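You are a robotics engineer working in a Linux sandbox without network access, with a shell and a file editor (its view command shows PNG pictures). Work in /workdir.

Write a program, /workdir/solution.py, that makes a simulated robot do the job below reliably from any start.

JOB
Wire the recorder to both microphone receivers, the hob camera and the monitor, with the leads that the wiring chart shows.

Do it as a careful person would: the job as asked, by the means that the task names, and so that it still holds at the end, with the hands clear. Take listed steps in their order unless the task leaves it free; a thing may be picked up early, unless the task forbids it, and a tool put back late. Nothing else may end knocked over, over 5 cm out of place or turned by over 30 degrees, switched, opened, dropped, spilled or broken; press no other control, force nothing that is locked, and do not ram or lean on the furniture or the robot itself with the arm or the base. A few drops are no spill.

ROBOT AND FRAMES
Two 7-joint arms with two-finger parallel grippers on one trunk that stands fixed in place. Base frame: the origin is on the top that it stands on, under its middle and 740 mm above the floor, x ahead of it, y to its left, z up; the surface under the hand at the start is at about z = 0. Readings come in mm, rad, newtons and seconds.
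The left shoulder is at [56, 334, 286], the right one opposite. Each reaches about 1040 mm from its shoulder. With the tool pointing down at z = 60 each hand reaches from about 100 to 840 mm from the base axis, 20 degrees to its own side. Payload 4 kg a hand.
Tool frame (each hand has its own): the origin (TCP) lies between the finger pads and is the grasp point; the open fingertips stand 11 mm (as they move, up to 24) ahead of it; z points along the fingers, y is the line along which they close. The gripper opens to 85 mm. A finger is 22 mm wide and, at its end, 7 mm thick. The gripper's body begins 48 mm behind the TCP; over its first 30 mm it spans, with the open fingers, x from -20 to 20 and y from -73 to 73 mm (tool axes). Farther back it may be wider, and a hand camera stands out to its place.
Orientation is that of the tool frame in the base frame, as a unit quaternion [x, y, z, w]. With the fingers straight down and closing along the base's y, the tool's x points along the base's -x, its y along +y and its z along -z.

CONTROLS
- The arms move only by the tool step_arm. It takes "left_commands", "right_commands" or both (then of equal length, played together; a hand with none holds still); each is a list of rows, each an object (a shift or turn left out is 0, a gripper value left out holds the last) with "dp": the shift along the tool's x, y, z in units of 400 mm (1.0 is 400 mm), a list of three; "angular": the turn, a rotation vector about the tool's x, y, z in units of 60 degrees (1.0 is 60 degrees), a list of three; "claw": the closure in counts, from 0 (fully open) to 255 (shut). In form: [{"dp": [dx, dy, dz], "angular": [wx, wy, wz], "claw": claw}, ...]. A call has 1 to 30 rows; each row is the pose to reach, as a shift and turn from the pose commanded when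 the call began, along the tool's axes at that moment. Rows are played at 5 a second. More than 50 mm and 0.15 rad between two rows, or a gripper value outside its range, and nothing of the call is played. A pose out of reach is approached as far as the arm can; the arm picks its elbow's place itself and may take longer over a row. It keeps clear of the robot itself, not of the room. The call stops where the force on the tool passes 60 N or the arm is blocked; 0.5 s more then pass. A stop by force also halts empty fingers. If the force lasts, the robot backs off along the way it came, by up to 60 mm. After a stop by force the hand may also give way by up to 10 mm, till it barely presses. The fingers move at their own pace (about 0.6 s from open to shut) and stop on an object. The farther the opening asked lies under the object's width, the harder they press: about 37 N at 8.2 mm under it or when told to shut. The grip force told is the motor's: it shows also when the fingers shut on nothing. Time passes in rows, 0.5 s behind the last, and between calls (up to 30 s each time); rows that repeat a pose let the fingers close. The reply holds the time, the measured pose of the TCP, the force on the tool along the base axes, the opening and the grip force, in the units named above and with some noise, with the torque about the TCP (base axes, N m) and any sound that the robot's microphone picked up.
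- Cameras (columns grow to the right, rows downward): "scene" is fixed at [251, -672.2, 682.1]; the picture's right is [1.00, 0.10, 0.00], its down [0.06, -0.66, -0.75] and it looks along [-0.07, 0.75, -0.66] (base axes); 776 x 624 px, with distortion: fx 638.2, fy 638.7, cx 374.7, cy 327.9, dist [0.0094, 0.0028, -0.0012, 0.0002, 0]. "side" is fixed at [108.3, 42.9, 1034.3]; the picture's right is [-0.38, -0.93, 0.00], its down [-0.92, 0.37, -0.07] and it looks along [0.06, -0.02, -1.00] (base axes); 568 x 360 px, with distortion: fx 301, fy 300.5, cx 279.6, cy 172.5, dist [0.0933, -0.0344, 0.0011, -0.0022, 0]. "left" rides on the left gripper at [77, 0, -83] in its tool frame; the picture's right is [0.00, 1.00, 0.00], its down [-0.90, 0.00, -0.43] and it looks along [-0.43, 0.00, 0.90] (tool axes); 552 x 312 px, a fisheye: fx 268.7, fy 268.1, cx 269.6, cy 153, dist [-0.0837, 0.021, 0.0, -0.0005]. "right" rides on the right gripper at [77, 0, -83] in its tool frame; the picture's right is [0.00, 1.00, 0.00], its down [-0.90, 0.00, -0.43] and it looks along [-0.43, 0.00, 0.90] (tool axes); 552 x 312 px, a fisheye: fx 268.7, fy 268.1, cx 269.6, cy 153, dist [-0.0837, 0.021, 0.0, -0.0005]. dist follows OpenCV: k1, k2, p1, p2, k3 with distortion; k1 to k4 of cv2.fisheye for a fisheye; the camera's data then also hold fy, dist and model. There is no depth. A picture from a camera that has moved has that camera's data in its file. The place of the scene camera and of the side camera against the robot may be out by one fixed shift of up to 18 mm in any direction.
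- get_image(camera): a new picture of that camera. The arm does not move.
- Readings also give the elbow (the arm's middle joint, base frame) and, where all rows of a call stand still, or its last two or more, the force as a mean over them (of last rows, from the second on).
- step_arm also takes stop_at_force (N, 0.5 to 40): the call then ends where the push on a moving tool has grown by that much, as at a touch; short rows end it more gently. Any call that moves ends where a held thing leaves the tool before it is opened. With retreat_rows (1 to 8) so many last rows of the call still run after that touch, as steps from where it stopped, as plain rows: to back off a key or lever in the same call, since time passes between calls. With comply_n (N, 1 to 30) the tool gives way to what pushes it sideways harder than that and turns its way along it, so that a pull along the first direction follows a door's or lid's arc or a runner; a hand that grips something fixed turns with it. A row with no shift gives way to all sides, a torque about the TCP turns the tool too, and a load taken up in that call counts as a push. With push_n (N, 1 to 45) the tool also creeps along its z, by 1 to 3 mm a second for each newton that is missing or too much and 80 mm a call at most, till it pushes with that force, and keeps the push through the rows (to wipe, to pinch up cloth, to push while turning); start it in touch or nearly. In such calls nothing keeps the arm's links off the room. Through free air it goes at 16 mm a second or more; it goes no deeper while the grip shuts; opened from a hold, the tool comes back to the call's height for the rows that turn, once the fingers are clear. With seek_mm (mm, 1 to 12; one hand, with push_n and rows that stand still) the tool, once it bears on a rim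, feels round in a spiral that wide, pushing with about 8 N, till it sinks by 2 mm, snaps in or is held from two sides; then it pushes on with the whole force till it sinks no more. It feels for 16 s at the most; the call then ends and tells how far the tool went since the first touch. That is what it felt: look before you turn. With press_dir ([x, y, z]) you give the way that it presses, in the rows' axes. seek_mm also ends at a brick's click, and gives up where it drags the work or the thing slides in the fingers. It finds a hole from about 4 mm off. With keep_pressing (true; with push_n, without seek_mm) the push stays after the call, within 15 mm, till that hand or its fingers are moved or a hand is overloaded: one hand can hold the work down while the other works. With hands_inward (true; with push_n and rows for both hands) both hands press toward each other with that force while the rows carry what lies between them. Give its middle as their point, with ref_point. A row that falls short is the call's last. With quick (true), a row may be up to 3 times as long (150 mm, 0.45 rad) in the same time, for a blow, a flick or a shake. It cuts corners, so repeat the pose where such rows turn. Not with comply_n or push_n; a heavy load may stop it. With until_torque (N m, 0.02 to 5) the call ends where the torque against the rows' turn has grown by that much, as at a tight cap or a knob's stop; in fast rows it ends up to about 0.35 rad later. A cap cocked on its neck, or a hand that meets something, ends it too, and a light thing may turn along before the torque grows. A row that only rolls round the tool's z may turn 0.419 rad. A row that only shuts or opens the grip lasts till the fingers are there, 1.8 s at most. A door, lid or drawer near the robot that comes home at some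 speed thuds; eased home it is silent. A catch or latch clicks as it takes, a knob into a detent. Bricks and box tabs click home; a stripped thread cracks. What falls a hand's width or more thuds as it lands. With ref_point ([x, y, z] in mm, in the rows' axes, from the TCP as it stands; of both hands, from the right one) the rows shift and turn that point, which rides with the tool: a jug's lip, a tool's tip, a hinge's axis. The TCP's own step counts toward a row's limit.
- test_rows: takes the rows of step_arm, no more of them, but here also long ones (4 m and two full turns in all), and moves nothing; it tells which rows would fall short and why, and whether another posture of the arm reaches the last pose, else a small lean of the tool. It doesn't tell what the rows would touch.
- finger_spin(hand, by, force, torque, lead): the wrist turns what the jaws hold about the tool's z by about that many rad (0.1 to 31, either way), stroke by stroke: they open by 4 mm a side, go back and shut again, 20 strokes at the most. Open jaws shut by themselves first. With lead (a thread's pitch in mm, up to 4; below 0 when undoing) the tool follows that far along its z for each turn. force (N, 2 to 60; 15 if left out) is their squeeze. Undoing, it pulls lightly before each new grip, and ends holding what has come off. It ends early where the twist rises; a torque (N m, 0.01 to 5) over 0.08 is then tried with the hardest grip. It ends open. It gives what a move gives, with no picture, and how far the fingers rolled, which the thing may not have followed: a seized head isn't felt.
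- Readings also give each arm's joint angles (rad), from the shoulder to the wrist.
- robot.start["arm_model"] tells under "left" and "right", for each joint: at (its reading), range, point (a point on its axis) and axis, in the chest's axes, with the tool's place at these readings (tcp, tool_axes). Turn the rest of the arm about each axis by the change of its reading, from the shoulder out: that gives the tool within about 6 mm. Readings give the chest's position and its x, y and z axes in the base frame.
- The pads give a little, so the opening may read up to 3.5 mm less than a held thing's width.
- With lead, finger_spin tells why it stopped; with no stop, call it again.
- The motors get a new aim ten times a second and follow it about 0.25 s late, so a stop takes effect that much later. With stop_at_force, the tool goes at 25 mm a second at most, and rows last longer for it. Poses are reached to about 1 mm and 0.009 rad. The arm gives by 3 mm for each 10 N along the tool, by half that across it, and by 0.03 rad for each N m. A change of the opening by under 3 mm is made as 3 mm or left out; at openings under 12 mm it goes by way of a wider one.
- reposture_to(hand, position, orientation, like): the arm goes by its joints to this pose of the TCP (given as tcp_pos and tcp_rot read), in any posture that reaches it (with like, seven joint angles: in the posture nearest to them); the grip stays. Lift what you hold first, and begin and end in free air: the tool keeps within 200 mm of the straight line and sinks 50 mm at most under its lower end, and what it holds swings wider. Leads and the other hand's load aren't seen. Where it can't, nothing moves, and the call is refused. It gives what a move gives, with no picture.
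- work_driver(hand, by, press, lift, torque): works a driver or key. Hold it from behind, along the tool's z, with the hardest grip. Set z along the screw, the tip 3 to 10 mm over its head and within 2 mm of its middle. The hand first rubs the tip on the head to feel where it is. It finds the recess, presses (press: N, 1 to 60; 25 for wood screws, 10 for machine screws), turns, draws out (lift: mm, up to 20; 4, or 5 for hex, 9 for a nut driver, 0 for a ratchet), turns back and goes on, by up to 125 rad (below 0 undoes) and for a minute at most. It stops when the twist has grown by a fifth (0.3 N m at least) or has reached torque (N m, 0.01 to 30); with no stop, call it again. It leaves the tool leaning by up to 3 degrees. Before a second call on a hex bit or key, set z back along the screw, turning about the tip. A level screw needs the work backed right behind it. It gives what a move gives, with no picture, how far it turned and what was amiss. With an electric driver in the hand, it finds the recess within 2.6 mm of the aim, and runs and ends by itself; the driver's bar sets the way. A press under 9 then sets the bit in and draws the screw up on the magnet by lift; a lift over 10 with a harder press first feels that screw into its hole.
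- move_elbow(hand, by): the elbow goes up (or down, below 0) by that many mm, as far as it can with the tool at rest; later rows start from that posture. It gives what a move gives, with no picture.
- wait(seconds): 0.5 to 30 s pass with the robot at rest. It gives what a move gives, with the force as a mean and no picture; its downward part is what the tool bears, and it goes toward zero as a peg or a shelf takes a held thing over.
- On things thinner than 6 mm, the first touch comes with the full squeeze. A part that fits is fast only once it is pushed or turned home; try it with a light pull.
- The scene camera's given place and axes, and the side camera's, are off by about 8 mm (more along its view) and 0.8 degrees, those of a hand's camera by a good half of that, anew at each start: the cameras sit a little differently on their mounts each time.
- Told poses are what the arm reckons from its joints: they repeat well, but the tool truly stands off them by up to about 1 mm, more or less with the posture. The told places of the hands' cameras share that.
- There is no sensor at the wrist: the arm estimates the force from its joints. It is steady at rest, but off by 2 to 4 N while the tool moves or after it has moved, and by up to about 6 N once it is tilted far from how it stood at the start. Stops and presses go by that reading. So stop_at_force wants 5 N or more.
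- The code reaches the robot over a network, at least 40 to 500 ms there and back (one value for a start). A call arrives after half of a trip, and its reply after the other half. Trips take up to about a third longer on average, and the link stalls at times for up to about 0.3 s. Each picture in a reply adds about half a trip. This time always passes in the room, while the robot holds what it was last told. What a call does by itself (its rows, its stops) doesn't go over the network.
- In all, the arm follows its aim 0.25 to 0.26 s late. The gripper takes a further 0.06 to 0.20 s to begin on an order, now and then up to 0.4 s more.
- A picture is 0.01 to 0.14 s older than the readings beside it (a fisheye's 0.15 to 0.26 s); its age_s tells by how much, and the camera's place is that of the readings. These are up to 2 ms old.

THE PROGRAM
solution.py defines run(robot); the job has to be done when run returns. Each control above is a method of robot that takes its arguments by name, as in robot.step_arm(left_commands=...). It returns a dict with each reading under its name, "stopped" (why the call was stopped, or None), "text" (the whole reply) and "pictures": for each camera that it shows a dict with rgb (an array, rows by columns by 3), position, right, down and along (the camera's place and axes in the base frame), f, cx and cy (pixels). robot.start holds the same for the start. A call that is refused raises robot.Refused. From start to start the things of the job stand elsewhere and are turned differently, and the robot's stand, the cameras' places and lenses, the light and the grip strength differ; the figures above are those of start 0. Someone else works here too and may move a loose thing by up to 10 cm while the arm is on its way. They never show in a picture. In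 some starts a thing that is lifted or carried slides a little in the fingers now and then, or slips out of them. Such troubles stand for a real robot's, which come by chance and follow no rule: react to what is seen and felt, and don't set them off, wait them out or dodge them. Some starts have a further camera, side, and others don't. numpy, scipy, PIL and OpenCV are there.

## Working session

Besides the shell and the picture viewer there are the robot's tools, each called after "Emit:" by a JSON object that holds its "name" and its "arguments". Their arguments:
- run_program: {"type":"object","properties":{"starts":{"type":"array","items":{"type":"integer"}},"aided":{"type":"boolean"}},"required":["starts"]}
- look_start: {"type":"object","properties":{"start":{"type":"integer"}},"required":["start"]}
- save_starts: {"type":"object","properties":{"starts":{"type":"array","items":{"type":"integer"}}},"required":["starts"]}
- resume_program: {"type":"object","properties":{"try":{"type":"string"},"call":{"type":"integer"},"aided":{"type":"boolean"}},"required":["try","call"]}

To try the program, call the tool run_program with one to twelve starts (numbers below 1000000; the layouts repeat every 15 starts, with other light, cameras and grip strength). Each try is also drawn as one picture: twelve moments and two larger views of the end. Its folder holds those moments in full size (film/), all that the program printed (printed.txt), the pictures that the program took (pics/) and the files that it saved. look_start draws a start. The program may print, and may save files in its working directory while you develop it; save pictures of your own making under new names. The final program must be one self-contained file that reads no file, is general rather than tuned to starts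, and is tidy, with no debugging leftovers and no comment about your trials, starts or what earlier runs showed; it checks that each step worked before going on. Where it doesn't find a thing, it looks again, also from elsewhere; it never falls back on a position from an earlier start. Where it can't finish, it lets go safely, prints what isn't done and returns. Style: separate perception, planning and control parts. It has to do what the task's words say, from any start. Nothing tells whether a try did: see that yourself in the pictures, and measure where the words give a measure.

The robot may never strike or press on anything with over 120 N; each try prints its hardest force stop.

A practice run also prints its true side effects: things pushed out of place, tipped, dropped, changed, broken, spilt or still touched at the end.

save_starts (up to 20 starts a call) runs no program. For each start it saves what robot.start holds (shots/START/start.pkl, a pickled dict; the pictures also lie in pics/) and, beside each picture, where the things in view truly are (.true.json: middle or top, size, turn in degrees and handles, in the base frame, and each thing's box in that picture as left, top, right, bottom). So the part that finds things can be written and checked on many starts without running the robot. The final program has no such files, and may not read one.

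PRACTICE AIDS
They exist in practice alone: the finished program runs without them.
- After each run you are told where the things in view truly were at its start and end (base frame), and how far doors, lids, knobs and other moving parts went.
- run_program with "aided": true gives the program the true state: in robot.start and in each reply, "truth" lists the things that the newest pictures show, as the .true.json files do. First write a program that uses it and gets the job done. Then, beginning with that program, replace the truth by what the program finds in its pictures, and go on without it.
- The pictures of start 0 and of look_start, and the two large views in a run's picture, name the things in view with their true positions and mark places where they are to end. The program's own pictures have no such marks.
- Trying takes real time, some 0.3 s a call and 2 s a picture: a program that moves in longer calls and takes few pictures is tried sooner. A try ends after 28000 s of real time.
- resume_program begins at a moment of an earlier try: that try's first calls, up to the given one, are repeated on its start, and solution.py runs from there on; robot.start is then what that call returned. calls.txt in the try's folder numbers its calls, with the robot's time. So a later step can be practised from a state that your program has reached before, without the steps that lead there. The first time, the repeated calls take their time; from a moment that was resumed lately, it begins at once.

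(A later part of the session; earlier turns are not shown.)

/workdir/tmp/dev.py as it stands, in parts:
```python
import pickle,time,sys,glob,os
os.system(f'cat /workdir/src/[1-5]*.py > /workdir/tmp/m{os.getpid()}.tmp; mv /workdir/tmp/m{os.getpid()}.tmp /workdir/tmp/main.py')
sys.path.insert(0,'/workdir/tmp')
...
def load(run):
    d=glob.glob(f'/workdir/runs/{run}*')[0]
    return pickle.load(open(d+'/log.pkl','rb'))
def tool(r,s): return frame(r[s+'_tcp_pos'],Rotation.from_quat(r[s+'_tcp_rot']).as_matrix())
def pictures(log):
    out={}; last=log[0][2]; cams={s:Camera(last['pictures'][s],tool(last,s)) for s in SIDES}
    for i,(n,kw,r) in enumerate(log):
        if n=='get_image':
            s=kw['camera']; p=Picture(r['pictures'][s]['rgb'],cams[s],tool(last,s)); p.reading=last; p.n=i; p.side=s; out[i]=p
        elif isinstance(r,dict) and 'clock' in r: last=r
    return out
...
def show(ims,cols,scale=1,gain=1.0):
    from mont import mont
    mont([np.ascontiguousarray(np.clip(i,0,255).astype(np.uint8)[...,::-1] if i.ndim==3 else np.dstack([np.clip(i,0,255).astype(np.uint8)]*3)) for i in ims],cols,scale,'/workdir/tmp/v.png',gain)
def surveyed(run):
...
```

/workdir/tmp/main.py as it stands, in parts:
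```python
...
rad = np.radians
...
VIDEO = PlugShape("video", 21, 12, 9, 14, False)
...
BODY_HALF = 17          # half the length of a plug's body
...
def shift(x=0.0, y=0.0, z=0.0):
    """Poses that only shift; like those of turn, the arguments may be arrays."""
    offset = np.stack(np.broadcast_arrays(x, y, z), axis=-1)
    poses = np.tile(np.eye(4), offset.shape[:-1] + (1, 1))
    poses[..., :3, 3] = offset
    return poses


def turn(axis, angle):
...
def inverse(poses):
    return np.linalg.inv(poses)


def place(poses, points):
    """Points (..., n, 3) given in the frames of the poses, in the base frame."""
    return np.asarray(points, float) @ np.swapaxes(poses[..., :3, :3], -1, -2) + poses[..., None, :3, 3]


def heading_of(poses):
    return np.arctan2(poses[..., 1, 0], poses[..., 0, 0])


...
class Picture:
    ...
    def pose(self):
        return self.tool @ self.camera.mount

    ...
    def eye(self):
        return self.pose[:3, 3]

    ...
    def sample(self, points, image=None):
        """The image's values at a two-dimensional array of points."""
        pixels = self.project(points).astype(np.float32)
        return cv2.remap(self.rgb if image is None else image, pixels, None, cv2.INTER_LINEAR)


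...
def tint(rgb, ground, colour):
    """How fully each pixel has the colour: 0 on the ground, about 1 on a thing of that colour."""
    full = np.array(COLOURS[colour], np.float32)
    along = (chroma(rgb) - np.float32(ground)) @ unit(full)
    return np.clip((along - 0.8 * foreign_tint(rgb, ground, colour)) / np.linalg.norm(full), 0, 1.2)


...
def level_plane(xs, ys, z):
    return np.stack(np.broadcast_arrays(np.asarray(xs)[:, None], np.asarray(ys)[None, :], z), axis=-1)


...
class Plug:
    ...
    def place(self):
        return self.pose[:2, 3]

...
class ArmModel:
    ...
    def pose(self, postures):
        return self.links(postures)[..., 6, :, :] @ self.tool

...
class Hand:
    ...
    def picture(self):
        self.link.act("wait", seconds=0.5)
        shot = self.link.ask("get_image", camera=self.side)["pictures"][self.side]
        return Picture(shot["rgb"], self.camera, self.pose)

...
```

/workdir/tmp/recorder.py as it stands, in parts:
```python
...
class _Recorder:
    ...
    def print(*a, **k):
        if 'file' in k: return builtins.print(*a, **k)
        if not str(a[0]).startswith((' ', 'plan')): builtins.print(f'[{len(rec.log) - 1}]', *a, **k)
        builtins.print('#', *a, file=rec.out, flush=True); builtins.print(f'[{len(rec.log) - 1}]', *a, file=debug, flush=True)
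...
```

Emit:
{"name": "run_program", "arguments": {"starts": [6,21,36,66,81,96,156,186]}}

```text
start 6: the program ran to its end; ended at 686 s after 342 calls; force stops 0; side effects: none; picture: runs/041_start6/film.png
truly, at the start (base frame, mm): blue lead middle [287.0, 547.0, 3.0]; blue jack plug middle [283.0, 387.0, 8.0], turned 162.0 degrees; blue jack plug middle [237.0, 402.0, 8.0], turned 162.0 degrees; red lead middle [102.0, 593.0, 3.0]; red jack plug middle [115.0, 436.0, 8.0], turned 176.0 degrees; red jack plug middle [67.0, 440.0, 8.0], turned 176.0 degrees; yellow lead middle [312.0, 138.0, 34.0]; yellow video plug middle [289.0, 271.0, 6.0], turned 21.0 degrees; yellow video plug middle [244.0, 254.0, 6.0], turned 21.0 degrees; green lead middle [172.0, 43.0, 3.0]; green video plug middle [168.0, 191.0, 6.0], turned 11.0 degrees; green video plug middle [121.0, 181.0, 6.0], turned 11.0 degrees; wiring chart middle [594.0, 253.0, 178.0], turned -101.0 degrees
truly, at the end (base frame, mm): blue lead middle [287.0, 547.0, 3.0]; blue jack plug middle [283.0, 387.0, 8.0], turned 162.0 degrees; blue jack plug middle [237.0, 402.0, 8.0], turned 162.0 degrees; red lead middle [102.0, 593.0, 3.0]; red jack plug middle [115.0, 436.0, 8.0], turned 176.0 degrees; red jack plug middle [67.0, 440.0, 8.0], turned 176.0 degrees; yellow lead middle [182.0, 136.0, 38.0]; yellow video plug middle [302.0, -10.0, 42.0], turned -90.0 degrees; yellow video plug middle [302.0, 291.0, 42.0], turned -90.0 degrees; green lead middle [164.0, 40.0, 3.0]; green video plug middle [150.0, 184.0, 6.0], turned 10.0 degrees; green video plug middle [120.0, 180.0, 6.0], turned 7.0 degrees
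[342] Not done: no plug is home in CHEF, MIC 1, HOST, MIC 2, MONITOR, MON.

start 21: the program ran to its end; ended at 747 s after 365 calls; force stops 0; side effects: none; picture: runs/041_start21/film.png
truly, at the start (base frame, mm): blue lead middle [287.0, 547.0, 3.0]; blue jack plug middle [283.0, 387.0, 8.0], turned 162.0 degrees; blue jack plug middle [237.0, 402.0, 8.0], turned 162.0 degrees; red lead middle [102.0, 593.0, 3.0]; red jack plug middle [115.0, 436.0, 8.0], turned 176.0 degrees; red jack plug middle [67.0, 440.0, 8.0], turned 176.0 degrees; yellow lead middle [312.0, 138.0, 34.0]; yellow video plug middle [289.0, 271.0, 6.0], turned 21.0 degrees; yellow video plug middle [244.0, 254.0, 6.0], turned 21.0 degrees; green lead middle [172.0, 43.0, 3.0]; green video plug middle [168.0, 191.0, 6.0], turned 11.0 degrees; green video plug middle [121.0, 181.0, 6.0], turned 11.0 degrees; wiring chart middle [594.0, 253.0, 178.0], turned -101.0 degrees
truly, at the end (base frame, mm): blue lead middle [287.0, 547.0, 3.0]; blue jack plug middle [283.0, 387.0, 8.0], turned 162.0 degrees; blue jack plug middle [237.0, 402.0, 8.0], turned 162.0 degrees; red lead middle [102.0, 593.0, 3.0]; red jack plug middle [115.0, 436.0, 8.0], turned 176.0 degrees; red jack plug middle [67.0, 440.0, 8.0], turned 176.0 degrees; yellow lead middle [179.0, 140.0, 36.0]; yellow video plug middle [302.0, -10.0, 41.0], turned -90.0 degrees; yellow video plug middle [302.0, 291.0, 43.0], turned -90.0 degrees; green lead middle [166.0, 41.0, 3.0]; green video plug middle [150.0, 184.0, 6.0], turned 9.0 degrees; green video plug middle [121.0, 181.0, 6.0], turned 11.0 degrees
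[365] Not done: no plug is home in CHEF, MIC 1, HOST, MIC 2, MONITOR, MON.

start 36: the program ran to its end; ended at 585 s after 300 calls; force stops 0; side effects: none; picture: runs/041_start36/film.png
truly, at the start (base frame, mm): blue lead middle [287.0, 547.0, 3.0]; blue jack plug middle [283.0, 387.0, 8.0], turned 162.0 degrees; blue jack plug middle [237.0, 402.0, 8.0], turned 162.0 degrees; red lead middle [102.0, 593.0, 3.0]; red jack plug middle [115.0, 436.0, 8.0], turned 176.0 degrees; red jack plug middle [67.0, 440.0, 8.0], turned 176.0 degrees; yellow lead middle [312.0, 138.0, 34.0]; yellow video plug middle [289.0, 271.0, 6.0], turned 21.0 degrees; yellow video plug middle [244.0, 254.0, 6.0], turned 21.0 degrees; green lead middle [172.0, 43.0, 3.0]; green video plug middle [168.0, 191.0, 6.0], turned 11.0 degrees; green video plug middle [121.0, 181.0, 6.0], turned 11.0 degrees; wiring chart middle [594.0, 253.0, 178.0], turned -101.0 degrees
truly, at the end (base frame, mm): blue lead middle [287.0, 547.0, 3.0]; blue jack plug middle [283.0, 387.0, 8.0], turned 162.0 degrees; blue jack plug middle [237.0, 402.0, 8.0], turned 162.0 degrees; red lead middle [102.0, 593.0, 3.0]; red jack plug middle [115.0, 436.0, 8.0], turned 176.0 degrees; red jack plug middle [67.0, 440.0, 8.0], turned 176.0 degrees; yellow lead middle [179.0, 139.0, 35.0]; yellow video plug middle [302.0, -10.0, 41.0], turned -90.0 degrees; yellow video plug middle [302.0, 291.0, 42.0], turned -90.0 degrees; green lead middle [170.0, 38.0, 3.0]; green video plug middle [168.0, 191.0, 6.0], turned 11.0 degrees; green video plug middle [108.0, 169.0, 6.0], turned 10.0 degrees
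[300] Not done: no plug is home in CHEF, MIC 1, HOST, MIC 2, MONITOR, MON.

start 66: the program ran to its end; ended at 1081 s after 508 calls; force stops 0; side effects: none; picture: runs/041_start66/film.png
truly, at the start (base frame, mm): blue lead middle [287.0, 547.0, 3.0]; blue jack plug middle [284.0, 387.0, 8.0], turned 162.0 degrees; blue jack plug middle [238.0, 402.0, 8.0], turned 162.0 degrees; red lead middle [102.0, 593.0, 3.0]; red jack plug middle [115.0, 436.0, 8.0], turned 176.0 degrees; red jack plug middle [67.0, 440.0, 8.0], turned 176.0 degrees; yellow lead middle [312.0, 137.0, 34.0]; yellow video plug middle [289.0, 271.0, 6.0], turned 21.0 degrees; yellow video plug middle [244.0, 254.0, 6.0], turned 21.0 degrees; green lead middle [172.0, 43.0, 3.0]; green video plug middle [168.0, 191.0, 6.0], turned 11.0 degrees; green video plug middle [121.0, 181.0, 6.0], turned 11.0 degrees; wiring chart middle [594.0, 253.0, 178.0], turned -101.0 degrees
truly, at the end (base frame, mm): blue lead middle [287.0, 547.0, 3.0]; blue jack plug middle [284.0, 387.0, 8.0], turned 162.0 degrees; blue jack plug middle [238.0, 402.0, 8.0], turned 162.0 degrees; red lead middle [102.0, 593.0, 3.0]; red jack plug middle [115.0, 436.0, 8.0], turned 176.0 degrees; red jack plug middle [67.0, 440.0, 8.0], turned 176.0 degrees; yellow lead middle [131.0, 166.0, 6.0]; yellow video plug middle [258.0, 216.0, 12.0], turned 111.0 degrees; yellow video plug middle [182.0, 260.0, 6.0], turned -180.0 degrees; green lead middle [166.0, 36.0, 3.0]; green video plug middle [144.0, 180.0, 6.0], turned 14.0 degrees; green video plug middle [123.0, 176.0, 6.0], turned 11.0 degrees
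[157] The yellow lead: the plug has shifted in the fingers.
[412] The yellow lead: the fingers hold 12.0 mm instead of 21.0 mm.
[508] Not done: no plug is home in CHEF, MIC 1, HOST, MIC 2, CAMERA, CAM, MONITOR, MON.

start 81: the program ran to its end; ended at 916 s after 394 calls; force stops 0; side effects: none; picture: runs/041_start81/film.png
truly, at the start (base frame, mm): blue lead middle [287.0, 547.0, 3.0]; blue jack plug middle [283.0, 387.0, 8.0], turned 162.0 degrees; blue jack plug middle [237.0, 402.0, 8.0], turned 162.0 degrees; red lead middle [102.0, 593.0, 3.0]; red jack plug middle [115.0, 436.0, 8.0], turned 176.0 degrees; red jack plug middle [67.0, 440.0, 8.0], turned 176.0 degrees; yellow lead middle [312.0, 138.0, 34.0]; yellow video plug middle [289.0, 271.0, 6.0], turned 21.0 degrees; yellow video plug middle [244.0, 254.0, 6.0], turned 21.0 degrees; green lead middle [172.0, 43.0, 3.0]; green video plug middle [168.0, 191.0, 6.0], turned 11.0 degrees; green video plug middle [121.0, 181.0, 6.0], turned 11.0 degrees; wiring chart middle [594.0, 253.0, 178.0], turned -101.0 degrees
truly, at the end (base frame, mm): blue lead middle [287.0, 547.0, 3.0]; blue jack plug middle [283.0, 387.0, 8.0], turned 162.0 degrees; blue jack plug middle [237.0, 402.0, 8.0], turned 162.0 degrees; red lead middle [102.0, 593.0, 3.0]; red jack plug middle [115.0, 436.0, 8.0], turned 176.0 degrees; red jack plug middle [67.0, 440.0, 8.0], turned 176.0 degrees; yellow lead middle [179.0, 140.0, 37.0]; yellow video plug middle [302.0, -10.0, 42.0], turned -90.0 degrees; yellow video plug middle [302.0, 291.0, 42.0], turned -90.0 degrees; green lead middle [171.0, 42.0, 3.0]; green video plug middle [169.0, 189.0, 6.0], turned 7.0 degrees; green video plug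 middle [119.0, 181.0, 6.0], turned 9.0 degrees
[394] Not done: no plug is home in CHEF, MIC 1, HOST, MIC 2, MONITOR, MON.

start 96: the program ran to its end; ended at 754 s after 324 calls; force stops 0; side effects: none; picture: runs/041_start96/film.png
truly, at the start (base frame, mm): blue lead middle [287.0, 547.0, 3.0]; blue jack plug middle [283.0, 387.0, 8.0], turned 162.0 degrees; blue jack plug middle [237.0, 402.0, 8.0], turned 162.0 degrees; red lead middle [102.0, 593.0, 3.0]; red jack plug middle [115.0, 436.0, 8.0], turned 176.0 degrees; red jack plug middle [67.0, 440.0, 8.0], turned 176.0 degrees; yellow lead middle [312.0, 138.0, 34.0]; yellow video plug middle [289.0, 271.0, 6.0], turned 21.0 degrees; yellow video plug middle [244.0, 254.0, 6.0], turned 21.0 degrees; green lead middle [172.0, 43.0, 3.0]; green video plug middle [168.0, 191.0, 6.0], turned 11.0 degrees; green video plug middle [121.0, 181.0, 6.0], turned 11.0 degrees; wiring chart middle [594.0, 253.0, 178.0], turned -101.0 degrees
truly, at the end (base frame, mm): blue lead middle [287.0, 547.0, 3.0]; blue jack plug middle [283.0, 387.0, 8.0], turned 162.0 degrees; blue jack plug middle [237.0, 402.0, 8.0], turned 162.0 degrees; red lead middle [102.0, 593.0, 3.0]; red jack plug middle [115.0, 436.0, 8.0], turned 176.0 degrees; red jack plug middle [67.0, 440.0, 8.0], turned 176.0 degrees; yellow lead middle [179.0, 138.0, 36.0]; yellow video plug middle [302.0, -10.0, 41.0], turned -90.0 degrees; yellow video plug middle [302.0, 291.0, 43.0], turned -90.0 degrees; green lead middle [171.0, 43.0, 3.0]; green video plug middle [167.0, 191.0, 6.0], turned 12.0 degrees; green video plug middle [120.0, 181.0, 6.0], turned 9.0 degrees
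[324] Not done: no plug is home in CHEF, MIC 1, HOST, MIC 2, MONITOR, MON.

start 156: the program ran to its end; ended at 817 s after 389 calls; force stops 0; side effects: none; picture: runs/041_start156/film.png
truly, at the start (base frame, mm): blue lead middle [287.0, 547.0, 3.0]; blue jack plug middle [284.0, 387.0, 8.0], turned 162.0 degrees; blue jack plug middle [238.0, 402.0, 8.0], turned 162.0 degrees; red lead middle [102.0, 593.0, 3.0]; red jack plug middle [115.0, 436.0, 8.0], turned 176.0 degrees; red jack plug middle [67.0, 440.0, 8.0], turned 176.0 degrees; yellow lead middle [312.0, 137.0, 34.0]; yellow video plug middle [289.0, 271.0, 6.0], turned 21.0 degrees; yellow video plug middle [244.0, 254.0, 6.0], turned 21.0 degrees; green lead middle [172.0, 43.0, 3.0]; green video plug middle [168.0, 191.0, 6.0], turned 11.0 degrees; green video plug middle [121.0, 181.0, 6.0], turned 11.0 degrees; wiring chart middle [594.0, 253.0, 178.0], turned -101.0 degrees
truly, at the end (base frame, mm): blue lead middle [287.0, 547.0, 3.0]; blue jack plug middle [284.0, 387.0, 8.0], turned 162.0 degrees; blue jack plug middle [238.0, 402.0, 8.0], turned 162.0 degrees; red lead middle [102.0, 593.0, 3.0]; red jack plug middle [115.0, 436.0, 8.0], turned 176.0 degrees; red jack plug middle [67.0, 440.0, 8.0], turned 176.0 degrees; yellow lead middle [179.0, 140.0, 37.0]; yellow video plug middle [302.0, -9.0, 42.0], turned -91.0 degrees; yellow video plug middle [302.0, 291.0, 42.0], turned -90.0 degrees; green lead middle [169.0, 42.0, 3.0]; green video plug middle [168.0, 191.0, 6.0], turned 12.0 degrees; green video plug middle [119.0, 179.0, 6.0], turned 1.0 degrees
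[389] Not done: no plug is home in CHEF, MIC 1, HOST, MIC 2, MONITOR, MON.

start 186: the program ran to its end; ended at 499 s after 257 calls; force stops 0; side effects: none; picture: runs/041_start186/film.png
truly, at the start (base frame, mm): blue lead middle [287.0, 547.0, 3.0]; blue jack plug middle [284.0, 387.0, 8.0], turned 162.0 degrees; blue jack plug middle [238.0, 402.0, 8.0], turned 162.0 degrees; red lead middle [102.0, 593.0, 3.0]; red jack plug middle [115.0, 436.0, 8.0], turned 176.0 degrees; red jack plug middle [67.0, 440.0, 8.0], turned 176.0 degrees; yellow lead middle [312.0, 137.0, 34.0]; yellow video plug middle [289.0, 271.0, 6.0], turned 21.0 degrees; yellow video plug middle [244.0, 254.0, 6.0], turned 21.0 degrees; green lead middle [172.0, 43.0, 3.0]; green video plug middle [168.0, 191.0, 6.0], turned 11.0 degrees; green video plug middle [121.0, 181.0, 6.0], turned 11.0 degrees; wiring chart middle [594.0, 253.0, 178.0], turned -101.0 degrees
truly, at the end (base frame, mm): blue lead middle [287.0, 547.0, 3.0]; blue jack plug middle [284.0, 387.0, 8.0], turned 162.0 degrees; blue jack plug middle [238.0, 402.0, 8.0], turned 162.0 degrees; red lead middle [102.0, 593.0, 3.0]; red jack plug middle [115.0, 436.0, 8.0], turned 176.0 degrees; red jack plug middle [67.0, 440.0, 8.0], turned 176.0 degrees; yellow lead middle [181.0, 139.0, 30.0]; yellow video plug middle [302.0, -10.0, 41.0], turned -90.0 degrees; yellow video plug middle [302.0, 291.0, 42.0], turned -90.0 degrees; green lead middle [96.0, 75.0, 3.0]; green video plug middle [103.0, 224.0, 6.0], turned 4.0 degrees; green video plug middle [81.0, 216.0, 6.0], turned 1.0 degrees
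[257] Not done: no plug is home in CHEF, MIC 1, HOST, MIC 2, MONITOR, MON.
```

```bash
cd /workdir && for s in 6 21 36 66 81 96 156 186; do echo == $s; cut -c1-140 runs/041_start$s/debug.txt; done
```

```text
== 6
[73]  trace 40 [326.  55.]
[77]  trace 40 [326.  54.]
[77] plan 12.0 r yellow cable plug[245. 254.] h111 spot[277. 147.] hand-32 tilt0 open42 -> [202. 147.] h-32
[110] plan 7.4 r yellow ENDS plug[290. 272.] h111 spot[275. 272.] hand13 tilt0 open55 -> [233. 285.] h-47
[140] plan 2.2 l yellow body plug[223. 274.] h119 spot[223. 274.] hand119 tilt20 open34 -> CAMERA h-0
[178] plan 6.7 r yellow edge plug[135. 233.] h127 spot[135. 234.] hand127 tilt20 open25 -> [188. 296.] h127
[214] plan 5.8 r yellow edge plug[206. 314.] h111 spot[205. 315.] hand111 tilt20 open25 -> [244. 294.] h31
[253] plan 5.6 r yellow edge plug[231. 325.] h90 spot[231. 326.] hand90 tilt20 open25 -> [244. 284.] h30
[293] plan 0.4 r yellow body plug[244. 320.] h89 spot[244. 316.] hand89 tilt5 open34 -> CAM h-0
[342] Not done: no plug is home in CHEF, MIC 1, HOST, MIC 2, MONITOR, MON.
== 21
[75]  trace 35 [305.  67.]
[79]  trace 40 [325.  58.]
[79] plan 12.7 r yellow cable plug[245. 254.] h111 spot[294.  99.] hand-28 tilt22 open42 -> [187. 104.] h-28
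[114] plan 7.4 r yellow ENDS plug[290. 272.] h111 spot[275. 273.] hand13 tilt0 open55 -> [233. 285.] h-47
[143] plan 2.6 l yellow body plug[225. 274.] h105 spot[225. 276.] hand105 tilt30 open34 -> CAMERA h-0
[181] plan 6.0 r yellow edge plug[158. 252.] h102 spot[158. 254.] hand102 tilt20 open25 -> [173. 272.] h142
[219] plan 6.4 r yellow edge plug[182. 297.] h120 spot[181. 298.] hand120 tilt20 open25 -> [172. 317.] h140
[274] plan 6.6 r yellow edge plug[181. 339.] h116 spot[181. 340.] hand116 tilt20 open25 -> [246. 279.] h36
[314] plan 1.2 r yellow body plug[243. 292.] h75 spot[242. 289.] hand-105 tilt-5 open34 -> CAM h180
[365] Not done: no plug is home in CHEF, MIC 1, HOST, MIC 2, MONITOR, MON.
== 36
[72]  trace 35 [306.  66.]
[76]  trace 39 [323.  59.]
[76] plan 12.4 r yellow cable plug[245. 254.] h111 spot[277. 147.] hand-32 tilt0 open42 -> [142. 147.] h-32
[121] plan 7.5 r yellow ENDS plug[295. 274.] h88 spot[282. 281.] hand-10 tilt0 open55 -> [233. 288.] h-50
[172] plan 1.8 r yellow body plug[229. 278.] h90 spot[229. 275.] hand-90 tilt-10 open34 -> CAMERA h-180
[220] plan 7.2 r yellow edge plug[ 39. 197.] h141 spot[ 38. 198.] hand-39 tilt-20 open25 -> [171. 277.] h-39
[257] plan 0.8 r yellow body plug[193. 305.] h112 spot[195. 302.] hand112 tilt10 open34 -> CAM h0
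[300] Not done: no plug is home in CHEF, MIC 1, HOST, MIC 2, MONITOR, MON.
== 66
[73]  trace 39 [323.  60.]
[77]  trace 38 [320.  61.]
[77] plan 12.4 r yellow cable plug[246. 254.] h112 spot[277. 147.] hand-31 tilt0 open42 -> [190.  97.] h-31
[110] plan 7.4 r yellow ENDS plug[290. 272.] h111 spot[275. 272.] hand13 tilt0 open55 -> [232. 285.] h-47
[140] plan 2.7 l yellow body plug[224. 280.] h105 spot[223. 282.] hand105 tilt30 open34 -> CAMERA h0
[157] The yellow lead: the plug has shifted in the fingers.
[184] plan 6.0 l yellow edge plug[211. 214.] h93 spot[211. 215.] hand93 tilt20 open25 -> [224. 213.] h33
[225] plan 5.1 r yellow edge plug[211. 231.] h72 spot[211. 230.] hand72 tilt15 open25 -> [236. 210.] h12
[259] plan 5.1 r yellow edge plug[230. 240.] h63 spot[229. 236.] hand63 tilt10 open25 -> [252. 220.] h3
[292] plan 5.0 r yellow edge plug[251. 247.] h60 spot[249. 244.] hand60 tilt10 open25 -> [251. 228.] h-0
[324] plan 5.1 r yellow edge plug[249. 257.] h53 spot[250. 258.] hand53 tilt20 open25 -> [250. 218.] h-7
[357] plan 5.2 r yellow edge plug[251. 245.] h48 spot[250. 245.] hand48 tilt15 open25 -> [248. 227.] h-12
[400] plan 0.9 r yellow body plug[259. 255.] h37 spot[256. 253.] hand37 tilt10 open34 -> CAMERA h0
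[412] The yellow lead: the fingers hold 12.0 mm instead of 21.0 mm.
[437] plan 5.5 r yellow edge plug[252. 255.] h48 spot[249. 252.] hand48 tilt20 open25 -> [258. 171.] h28
[470] plan 5.1 r yellow edge plug[258. 199.] h32 spot[255. 197.] hand32 tilt5 open25 -> [245. 205.] h-28
[508] Not done: no plug is home in CHEF, MIC 1, HOST, MIC 2, CAMERA, CAM, MONITOR, MON.
== 81
[91]  trace 35 [305.  66.]
[95]  trace 37 [312.  59.]
[95] plan 13.5 r yellow cable plug[245. 253.] h111 spot[294.  98.] hand-26 tilt22 open42 -> [200. 152.] h-26
[130] plan 7.4 r yellow ENDS plug[290. 271.] h112 spot[275. 271.] hand14 tilt0 open55 -> [232. 284.] h-46
[164] plan 1.9 r yellow body plug[244. 271.] h106 spot[245. 268.] hand-74 tilt-10 open34 -> CAMERA h-180
[212] plan 5.6 r yellow edge plug[137. 283.] h117 spot[136. 284.] hand117 tilt20 open25 -> [205. 308.] h117
[255] plan 6.4 r yellow edge plug[226. 324.] h106 spot[227. 323.] hand106 tilt15 open25 -> [174. 304.] h146
[301] plan 6.7 r yellow edge plug[183. 325.] h122 spot[185. 322.] hand122 tilt10 open25 -> [239. 284.] h22
[347] plan 0.6 r yellow body plug[237. 310.] h53 spot[235. 307.] hand53 tilt5 open34 -> CAM h0
[394] Not done: no plug is home in CHEF, MIC 1, HOST, MIC 2, MONITOR, MON.
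== 96
[73]  trace 35 [305.  66.]
[77]  trace 41 [331.  56.]
[77] plan 12.1 r yellow cable plug[245. 254.] h111 spot[276. 147.] hand-33 tilt0 open42 -> [223. 200.] h-33
[111] plan 8.0 r yellow ENDS plug[298. 259.] h112 spot[283. 259.] hand14 tilt6 open55 -> [237. 256.] h-66
[141] plan 1.9 l yellow body plug[231. 243.] h107 spot[231. 243.] hand107 tilt20 open34 -> CAMERA h-0
[189] plan 5.5 r yellow edge plug[161. 250.] h110 spot[161. 251.] hand110 tilt20 open25 -> [203. 296.] h110
[233] plan 5.5 r yellow edge plug[222. 309.] h90 spot[222. 311.] hand90 tilt20 open25 -> [244. 289.] h30
[274] plan 1.3 r yellow body plug[231. 306.] h68 spot[229. 302.] hand-112 tilt-5 open34 -> CAM h180
[324] Not done: no plug is home in CHEF, MIC 1, HOST, MIC 2, MONITOR, MON.
== 156
[75]  trace 38 [320.  62.]
[84]  trace 38 [320.  62.]
[84] plan 14.5 r yellow cable plug[246. 253.] h110 spot[266. 196.] hand104 tilt10 open20 -> [150. 259.] h104
[148] plan 7.9 r yellow ENDS plug[296. 277.] h87 spot[283. 284.] hand-11 tilt6 open55 -> [232. 273.] h-51
[197] plan 1.0 r yellow body plug[248. 267.] h89 spot[248. 263.] hand89 tilt10 open34 -> CAMERA h-0
[240] plan 7.0 r yellow cable plug[119. 310.] h109 spot[146. 240.] hand108 tilt10 open20 -> [212. 199.] h108
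[289] plan 6.0 r yellow edge plug[181. 277.] h113 spot[180. 278.] hand113 tilt20 open25 -> [210. 298.] h133
[327] plan 1.2 r yellow body plug[241. 317.] h98 spot[241. 313.] hand-82 tilt-5 open34 -> CAM h180
[389] Not done: no plug is home in CHEF, MIC 1, HOST, MIC 2, MONITOR, MON.
== 186
[74]  trace 35 [306.  67.]
[78]  trace 38 [315.  55.]
[78] plan 12.6 r yellow cable plug[245. 253.] h111 spot[277. 146.] hand-32 tilt0 open42 -> [160.  79.] h-32
[111] plan 7.4 r yellow ENDS plug[289. 272.] h109 spot[275. 273.] hand11 tilt0 open55 -> [233. 285.] h-49
[141] plan 2.7 l yellow body plug[225. 275.] h103 spot[225. 277.] hand103 tilt30 open34 -> CAMERA h0
[178] plan 9.2 l yellow edge plug[157. 189.] h100 spot[156. 185.] hand115 tilt20 open32 -> [183. 206.] h40
[212] plan 0.6 r yellow body plug[188. 233.] h80 spot[187. 229.] hand80 tilt5 open34 -> CAM h0
[257] Not done: no plug is home in CHEF, MIC 1, HOST, MIC 2, MONITOR, MON.
```

```bash
cd /workdir && cat > tmp/t51.py <<'E'
import sys; sys.path.insert(0,'/workdir/tmp')
from dev import *
import re
ims=[]
for run in sys.argv[1:]:
    P=pictures(load(run)); d=glob.glob(f'/workdir/runs/{run}')[0]
    marks=[int(re.match(r'\[(\d+)',l)[1]) for l in open(d+'/debug.txt') if '] plan' in l]
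    over=[n for n,p in P.items() if p.eye[2]>330]
    sel=[]
    for m in marks[1:4]:
        prev=[n for n in over if n<m][-2:]
        sel.append(min(prev,key=lambda n:abs(P[n].eye[1]-130)))
    sel.append(max(P))
    for n in sel:
        im=np.ascontiguousarray(np.clip(P[n].rgb[:240,80:470]*1.3,0,255).astype(np.uint8)); cv2.putText(im,f'{run[4:]}:{n}',(3,235),0,0.5,(255,0,255),1); ims.append(im)
show(ims,4,1.0,1.0)
E
sed -i "s#d=glob.glob(f'/workdir/runs/{run}\*')\[0\]$#d=sorted(glob.glob(f'/workdir/runs/{run}*'),key=len)[0]#" tmp/dev.py; grep -n "glob.glob" tmp/dev.py; python3 tmp/t51.py 041_start6 041_start21 041_start36 041_start66 041_start156 041_start186
```

```text
8:    d=glob.glob(f'/workdir/runs/{run}*')[0]
21:    for f in glob.glob(f'/workdir/shots/{start%15}/pics/*.true.json'):
34:    d=glob.glob(f'/workdir/runs/{run}*')[0]+'/survey.pkl'sed: -e expression #1, char 101: unterminated 's' command
```

View /workdir/tmp/v.png

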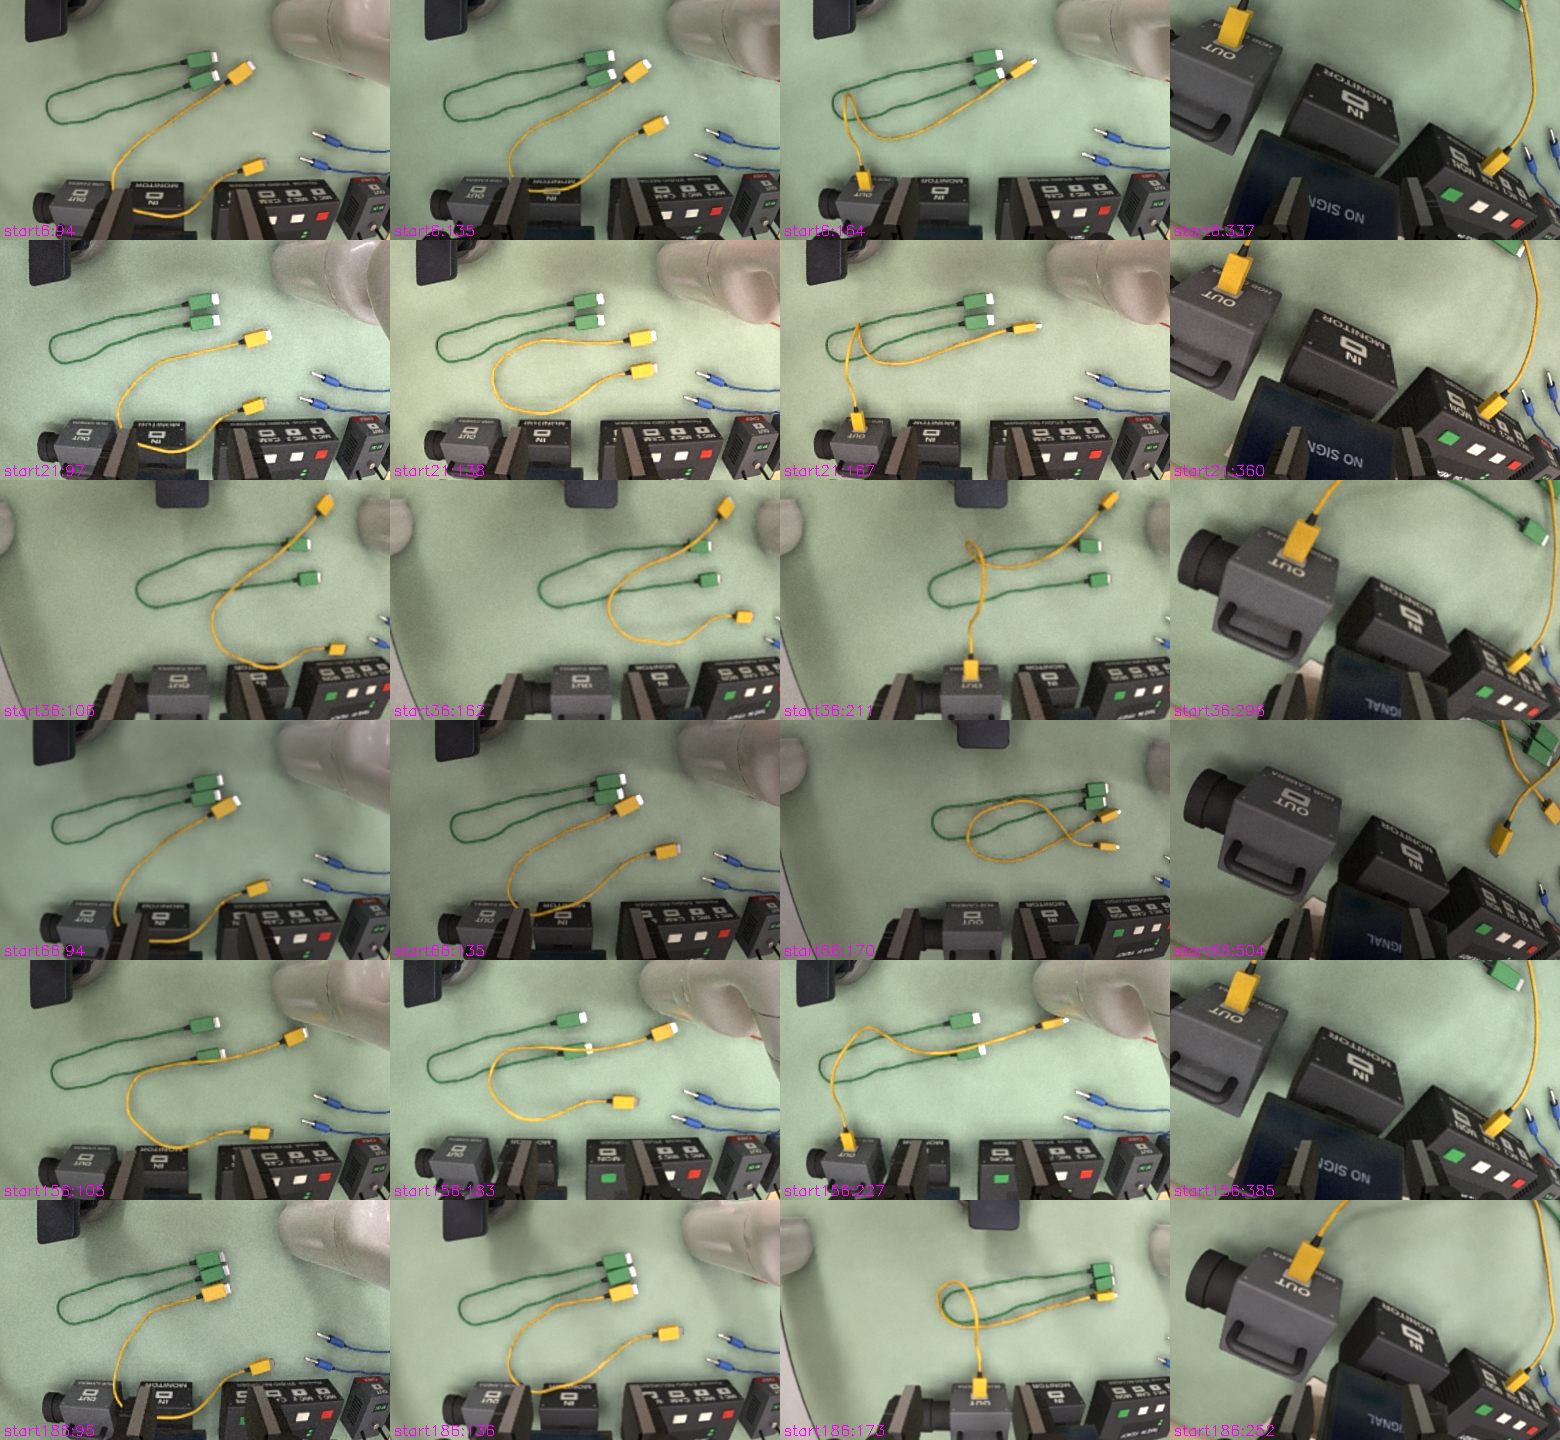

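```bash
cd /workdir && python3 - <<'E'
import re
s=open('tmp/dev.py').read()
s=s.replace("glob.glob(f'/workdir/runs/{run}*')[0]","min(glob.glob(f'/workdir/runs/{run}*'),key=len)")
open('tmp/dev.py','w').write(s)
E
cat > tmp/t52.py <<'E'
import sys; sys.path.insert(0,'/workdir/tmp')
from dev import *
import re
for d in sys.argv[1:]:
    d=d.rstrip('/'); run=d.split('/')[-1]
    if not os.path.exists(d+'/debug.txt') or not os.path.exists(d+'/log.pkl'): continue
    lines=[l for l in open(d+'/debug.txt') if '] plan' in l]
    if not any(' edge ' in l for l in lines): continue
    log=pickle.load(open(d+'/log.pkl','rb')); print('==',run)
    for k,l in enumerate(lines):
        if ' edge ' not in l: continue
        n=int(re.match(r'\[(\d+)',l)[1]); end=int(re.match(r'\[(\d+)',lines[k+1])[1]) if k+1<len(lines) else len(log)
        side='left' if l.split()[3]=='l' else 'right'; h=rad(float(re.search(r'\] h(-?\d+)',l)[1]))
        held=[tool(r,side) for name,kw,r in log[n:end] if name=='step_arm' and isinstance(r,dict) and r[side+'_width']<17]
        if len(held)<2: print('   no hold',l[:100].strip()); continue
        plug0=turn('z',h); plug1=held[-1]@inverse(held[0])@plug0
        roll=np.degrees(np.arctan2(plug1[2,1],plug1[2,2]))
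        nxt=next((m for m in lines[k+1:] if m.split()[4]==l.split()[4]),'- - - - - end')
        print(f'  {n} roll {roll:.0f} h{np.degrees(h):.0f}->{np.degrees(heading_of(plug1)):.0f}  {re.search(r"plug(\[.*?\])",l)[1]} -> {held[-1][:2,3].round()} next:',nxt.split()[5])
E
python3 tmp/t52.py runs/041_* runs/02[4-9]_* runs/03*
```

```text
== 041_start156
  289 roll -48 h113->133  [181. 277.] -> [210. 298.] next: body
== 041_start186
  178 roll 47 h100->30  [157. 189.] -> [184. 205.] next: body
== 041_start21
  181 roll -48 h102->142  [158. 252.] -> [172. 272.] next: edge
  219 roll -48 h120->140  [182. 297.] -> [172. 317.] next: edge
  274 roll 48 h116->36  [181. 339.] -> [246. 278.] next: body
== 041_start36
  220 roll -48 h141->141  [ 39. 197.] -> [171. 278.] next: body
== 041_start6
  178 roll -48 h127->127  [135. 233.] -> [188. 296.] next: edge
  214 roll 48 h111->31  [206. 314.] -> [243. 294.] next: edge
  253 roll 48 h90->30  [231. 325.] -> [243. 284.] next: body
== 041_start66
  184 roll 48 h93->33  [211. 214.] -> [224. 214.] next: edge
  225 roll 48 h72->12  [211. 231.] -> [236. 211.] next: edge
  259 roll 48 h63->3  [230. 240.] -> [252. 219.] next: edge
  292 roll 48 h60->0  [251. 247.] -> [251. 228.] next: edge
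  324 roll 48 h53->-7  [249. 257.] -> [250. 218.] next: edge
  357 roll 48 h48->-12  [251. 245.] -> [248. 228.] next: body
  437 roll 48 h48->28  [252. 255.] -> [258. 172.] next: edge
  470 roll 48 h32->-28  [258. 199.] -> [245. 205.] next: end
== 041_start81
  212 roll -47 h117->117  [137. 283.] -> [205. 308.] next: edge
  255 roll -48 h106->145  [226. 324.] -> [174. 304.] next: edge
  301 roll 48 h122->22  [183. 325.] -> [239. 285.] next: body
== 041_start96
  189 roll -48 h110->110  [161. 250.] -> [203. 297.] next: edge
  233 roll 48 h90->30  [222. 309.] -> [244. 289.] next: body
== 024_start36
  471 roll -48 h140->140  [194. 115.] -> [211. 115.] next: edge
   no hold [496] plan 7.1 l yellow edge plug[205. 144.] h138 spot[205. 145.] hand123 tilt20 open32 -> [246. 124
   no hold [520] plan 7.4 l yellow edge plug[203. 145.] h140 spot[202. 145.] hand-40 tilt-20 open25 -> [211. 22
   no hold [540] plan 7.7 l yellow edge plug[203. 144.] h140 spot[192. 153.] hand140 tilt20 open25 -> [236. 213
   no hold [564] plan 6.8 l yellow edge plug[219. 182.] h129 spot[220. 181.] hand129 tilt15 open25 -> [222. 181
  613 roll -0 h137->137  [194. 152.] -> [234.  86.] next: body
   no hold [952] plan 7.1 r yellow edge plug[112.  21.] h176 spot[111.  21.] hand-4 tilt-20 open25 -> [127.  21
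  970 roll 48 h178->158  [111.  18.] -> [154.  34.] next: body
  1079 roll -48 h-178->-146  [111.  15.] -> [133.  -0.] next: edge
  1108 roll -48 h-179->-139  [112.  17.] -> [137.  67.] next: body
  1164 roll -48 h-180->-120  [97. 93.] -> [137.  48.] next: cable
  1326 roll -48 h180->-161  [87. 70.] -> [132.  73.] next: body
  1580 roll -48 h174->-146  [105.  56.] -> [136.  63.] next: body
  1784 roll -48 h152->152  [133.  75.] -> [155.  55.] next: body
  1826 roll 48 h148->71  [137.  86.] -> [176.  57.] next: edge
  1860 roll 48 h131->90  [137.  67.] -> [159.  84.] next: edge
  1888 roll 48 h130->90  [129.  90.] -> [158.  84.] next: edge
  1915 roll 48 h135->74  [127.  84.] -> [175.  75.] next: edge
  1943 roll 48 h119->79  [146.  88.] -> [176.  77.] next: edge
  1971 roll 48 h121->61  [142.  88.] -> [172. 173.] next: edge
  1999 roll -48 h111->71  [150. 185.] -> [156. 180.] next: edge
  2027 roll 48 h93->52  [179. 188.] -> [191. 170.] next: edge
  2051 roll 47 h101->41  [171. 185.] -> [187. 166.] next: edge
  2076 roll 48 h97->57  [170. 185.] -> [192. 168.] next: end
== 025_start71
   no hold [609] plan 11.0 l green edge plug[241. 228.] h-64 spot[236. 236.] hand-64 tilt-20 open25 -> [206. 15
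  631 roll 48 h-62->18  [241. 229.] -> [201. 150.] next: edge
  665 roll 48 h-51->9  [211. 154.] -> [237. 194.] next: edge
   no hold [698] plan 11.7 l green edge plug[239. 198.] h-73 spot[237. 207.] hand107 tilt20 open25 -> [196. 266
  722 roll 0 h-68->-68  [241. 199.] -> [235. 243.] next: body
```

```bash
cd /workdir && cat > tmp/t53.py <<'E'
import sys; sys.path.insert(0,'/workdir/tmp')
from dev import *
import re
ims=[]
for run in sys.argv[1:]:
    P=pictures(load(run)); d=f'/workdir/runs/{run}'
    m=[int(re.match(r'\[(\d+)',l)[1]) for l in open(d+'/debug.txt') if '] plan' in l and 'CAMERA' in l][0]
    n=min(k for k in P if k>m)
    im=np.ascontiguousarray(np.clip(P[n].rgb[:260,80:470]*1.4,0,255).astype(np.uint8)); cv2.putText(im,f'{run[4:]}:{n}',(3,255),0,0.5,(255,0,255),1); ims.append(im)
show(ims,4,1.0,1.0)
E
python3 tmp/t53.py 041_start6 041_start21 041_start36 041_start66 041_start81 041_start96 041_start156 041_start186
```

```text
(no output)
```

View /workdir/tmp/v.png

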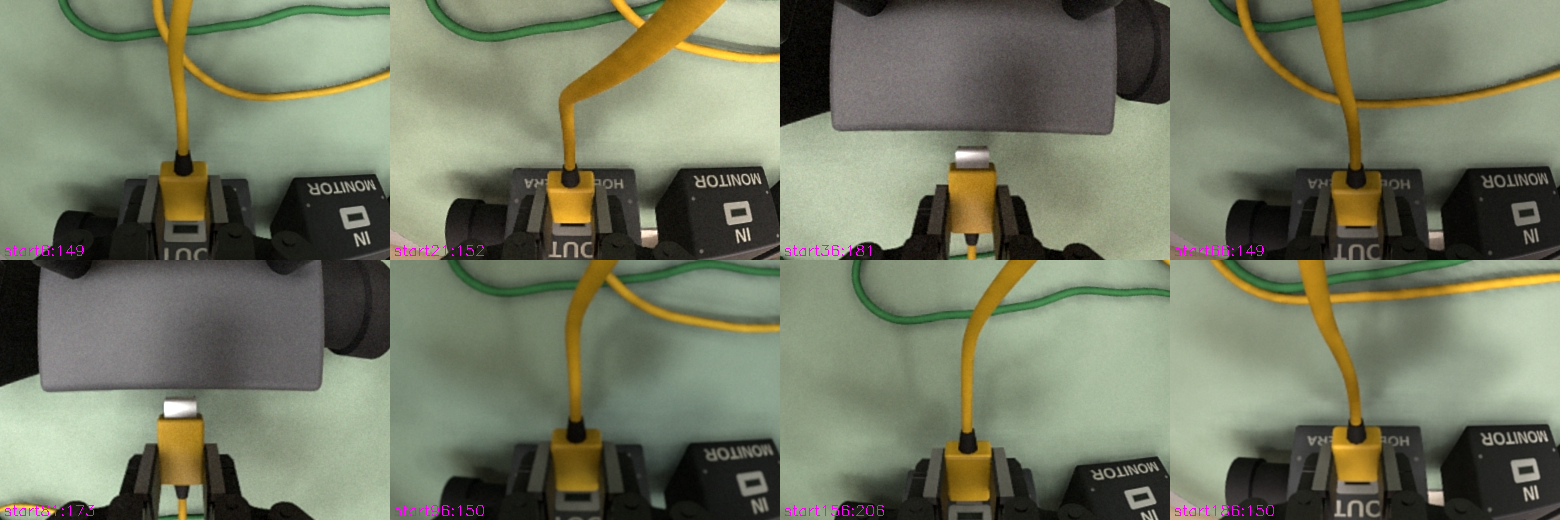

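```bash
cd /workdir && cat > tmp/t54.py <<'E'
import sys; sys.path.insert(0,'/workdir/tmp')
from dev import *
import re
def parts(picture, colour, shape, pose, offsets):
    strength = np.minimum(tint(picture.rgb, picture.camera.ground, colour) / 0.6, 1)
    top, poses = shape.height / 2, pose @ shift(offsets)
    def share(xs, ys, z):
        return picture.sample(place(poses, level_plane(xs, ys, z).reshape(-1, 3)), strength).mean(axis=1)
    body = share(np.arange(0.5 - BODY_HALF, BODY_HALF), np.array([-0.3, 0, 0.3]) * shape.width, top - 0.5)
    beside = np.arange(0.5, 5)
    front = share(BODY_HALF - beside, (-2, 0, 2), top) - share(BODY_HALF + beside, (-2, 0, 2), top)
    back = share(beside - BODY_HALF, (-1, 0, 1), 4.5) - share(-BODY_HALF - beside, (-1, 0, 1), 4.5)
    return body,front,back
if __name__=='__main__':
  for run in sys.argv[1:]:
    P,N=surveyed(run); P={p.n:p for p in P}; d=f'/workdir/runs/{run}'
    m=[int(re.match(r'\[(\d+)',l)[1]) for l in open(d+'/debug.txt') if '] plan' in l and 'CAMERA' in l][0]
    p=P[min(k for k in P if k>m)]
    off=np.arange(-14,14.1,.5)
    b,f,k=parts(p,'yellow',VIDEO,N['CAMERA'].pose@shift(-17-9-14),off)
    i=np.argmax(2*b+f+k); print(run,off[i],b[i].round(2),f[i].round(2),k[i].round(2))
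    if run.endswith(('66','186')): print(off[::4],b[::4],f[::4],k[::4],sep='\n')
E
python3 tmp/t54.py 041_start6 041_start21 041_start36 041_start66 041_start81 041_start96 041_start156 041_start186; sed -n 140,160p runs/041_start66/trace.txt | cut -c1-150
```

```text
041_start6 -1.0 1.0 0.28 0.87
041_start21 -1.5 0.99 0.0 0.81
041_start36 -1.0 0.77 0.97 0.45
041_start66 13.0 0.99 0.87 0.0
[-14. -12. -10.  -8.  -6.  -4.  -2.   0.   2.   4.   6.   8.  10.  12.  14.]
[0.89 0.91 0.93 0.95 0.97 0.99 0.99 0.99 1.   1.   1.   1.   0.99 0.99 0.98]
[0.   0.   0.   0.   0.   0.   0.   0.   0.   0.06 0.06 0.09 0.41 0.81 0.72]
[-0.66 -0.27 -0.    0.01  0.25  0.64  0.85  0.48  0.11  0.08  0.08  0.04  0.    0.    0.  ]
041_start81 3.5 0.83 0.97 0.42
041_start96 -2.0 1.0 0.0 0.93
041_start156 -1.5 1.0 0.85 0.94
041_start186 -0.5 1.0 0.0 0.88
[-14. -12. -10.  -8.  -6.  -4.  -2.   0.   2.   4.   6.   8.  10.  12.  14.]
[0.88 0.9  0.92 0.94 0.96 0.98 1.   1.   1.   1.   1.   1.   0.99 0.96 0.93]
[0.   0.   0.   0.   0.   0.   0.   0.   0.02 0.13 0.29 0.28 0.3  0.45 0.6 ]
[-0.86 -0.73 -0.33 -0.    0.01  0.29  0.67  0.85  0.49  0.14  0.03  0.02  0.    0.    0.  ]
136 repost l 259.9 cpu1.5  [200.2, 159.4, 236.7] [1.3, 0.7, -0.7] 45.2  
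137 repost l 262.5   [226.2, 197.0, 173.0] [0.1, -0.9, 0.3] 45.2  
138 repost l 265.1   [233.2, 245.9, 115.9] [0.5, 1.1, 0.2] 45.2  
139 wait r 266.2   [60.4, -660.1, 399.6] [2.2, 0.1, -1.6] 45.2  
140 get_im l        
# plan 2.7 l yellow body plug[224. 280.] h105 spot[223. 282.] hand105 tilt30 open34 -> CAMERA h0
141 step_a l 268.7 cpu1.0  [233.2, 245.7, 116.0] [0.5, 1.2, 0.3] 34.4  
142 test_r l       {'every row is in reach': ''} every row is in reach
143 step_a l 270.7   [225.7, 271.2, 42.7] [0.2, -0.3, 1.0] 34.4  
144 step_a l 272.8  {'stop_at_force': 6} [226.6, 270.9, 25.7] [-0.1, -0.5, 1.0] 34.4 {'stopped in row 6 (left hand)': 'the force on the tool changed b
145 step_a l 273.8   [226.4, 271.2, 26.7] [0.1, 0.2, -0.3] 34.4  
146 step_a l 275.1   [226.4, 271.1, 26.6] [0.2, 0.2, 0.0] 20.9  
147 step_a l 290.8  {'stop_at_force': 11} [271.5, -9.5, 63.4] [1.7, 1.8, -1.0] 21.1  
148 wait r 292.0   [60.4, -660.1, 399.6] [2.1, 0.0, -1.5] 45.2  
149 get_im l        
150 step_a l 303.7  {'stop_at_force': 11} [220.2, 206.4, 89.0] [-0.3, 0.5, -0.7] 20.9  
151 step_a l 307.5  {'stop_at_force': 7} [219.8, 206.3, 26.9] [-0.8, -0.1, -1.6] 20.9  
152 step_a l 309.0   [219.8, 206.3, 26.9] [-0.8, -0.2, -1.3] 32.8  
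153 step_a l 310.0   [220.0, 206.5, 55.1] [0.2, 0.4, -0.4] 32.8  
154 step_a l 314.3  {'stop_at_force': 11} [219.8, 205.9, 124.6] [0.9, 1.1, -1.9] 32.8  
155 step_a l 315.9   [220.2, 205.8, 124.5] [0.8, 0.8, -1.3] 85.3  
```

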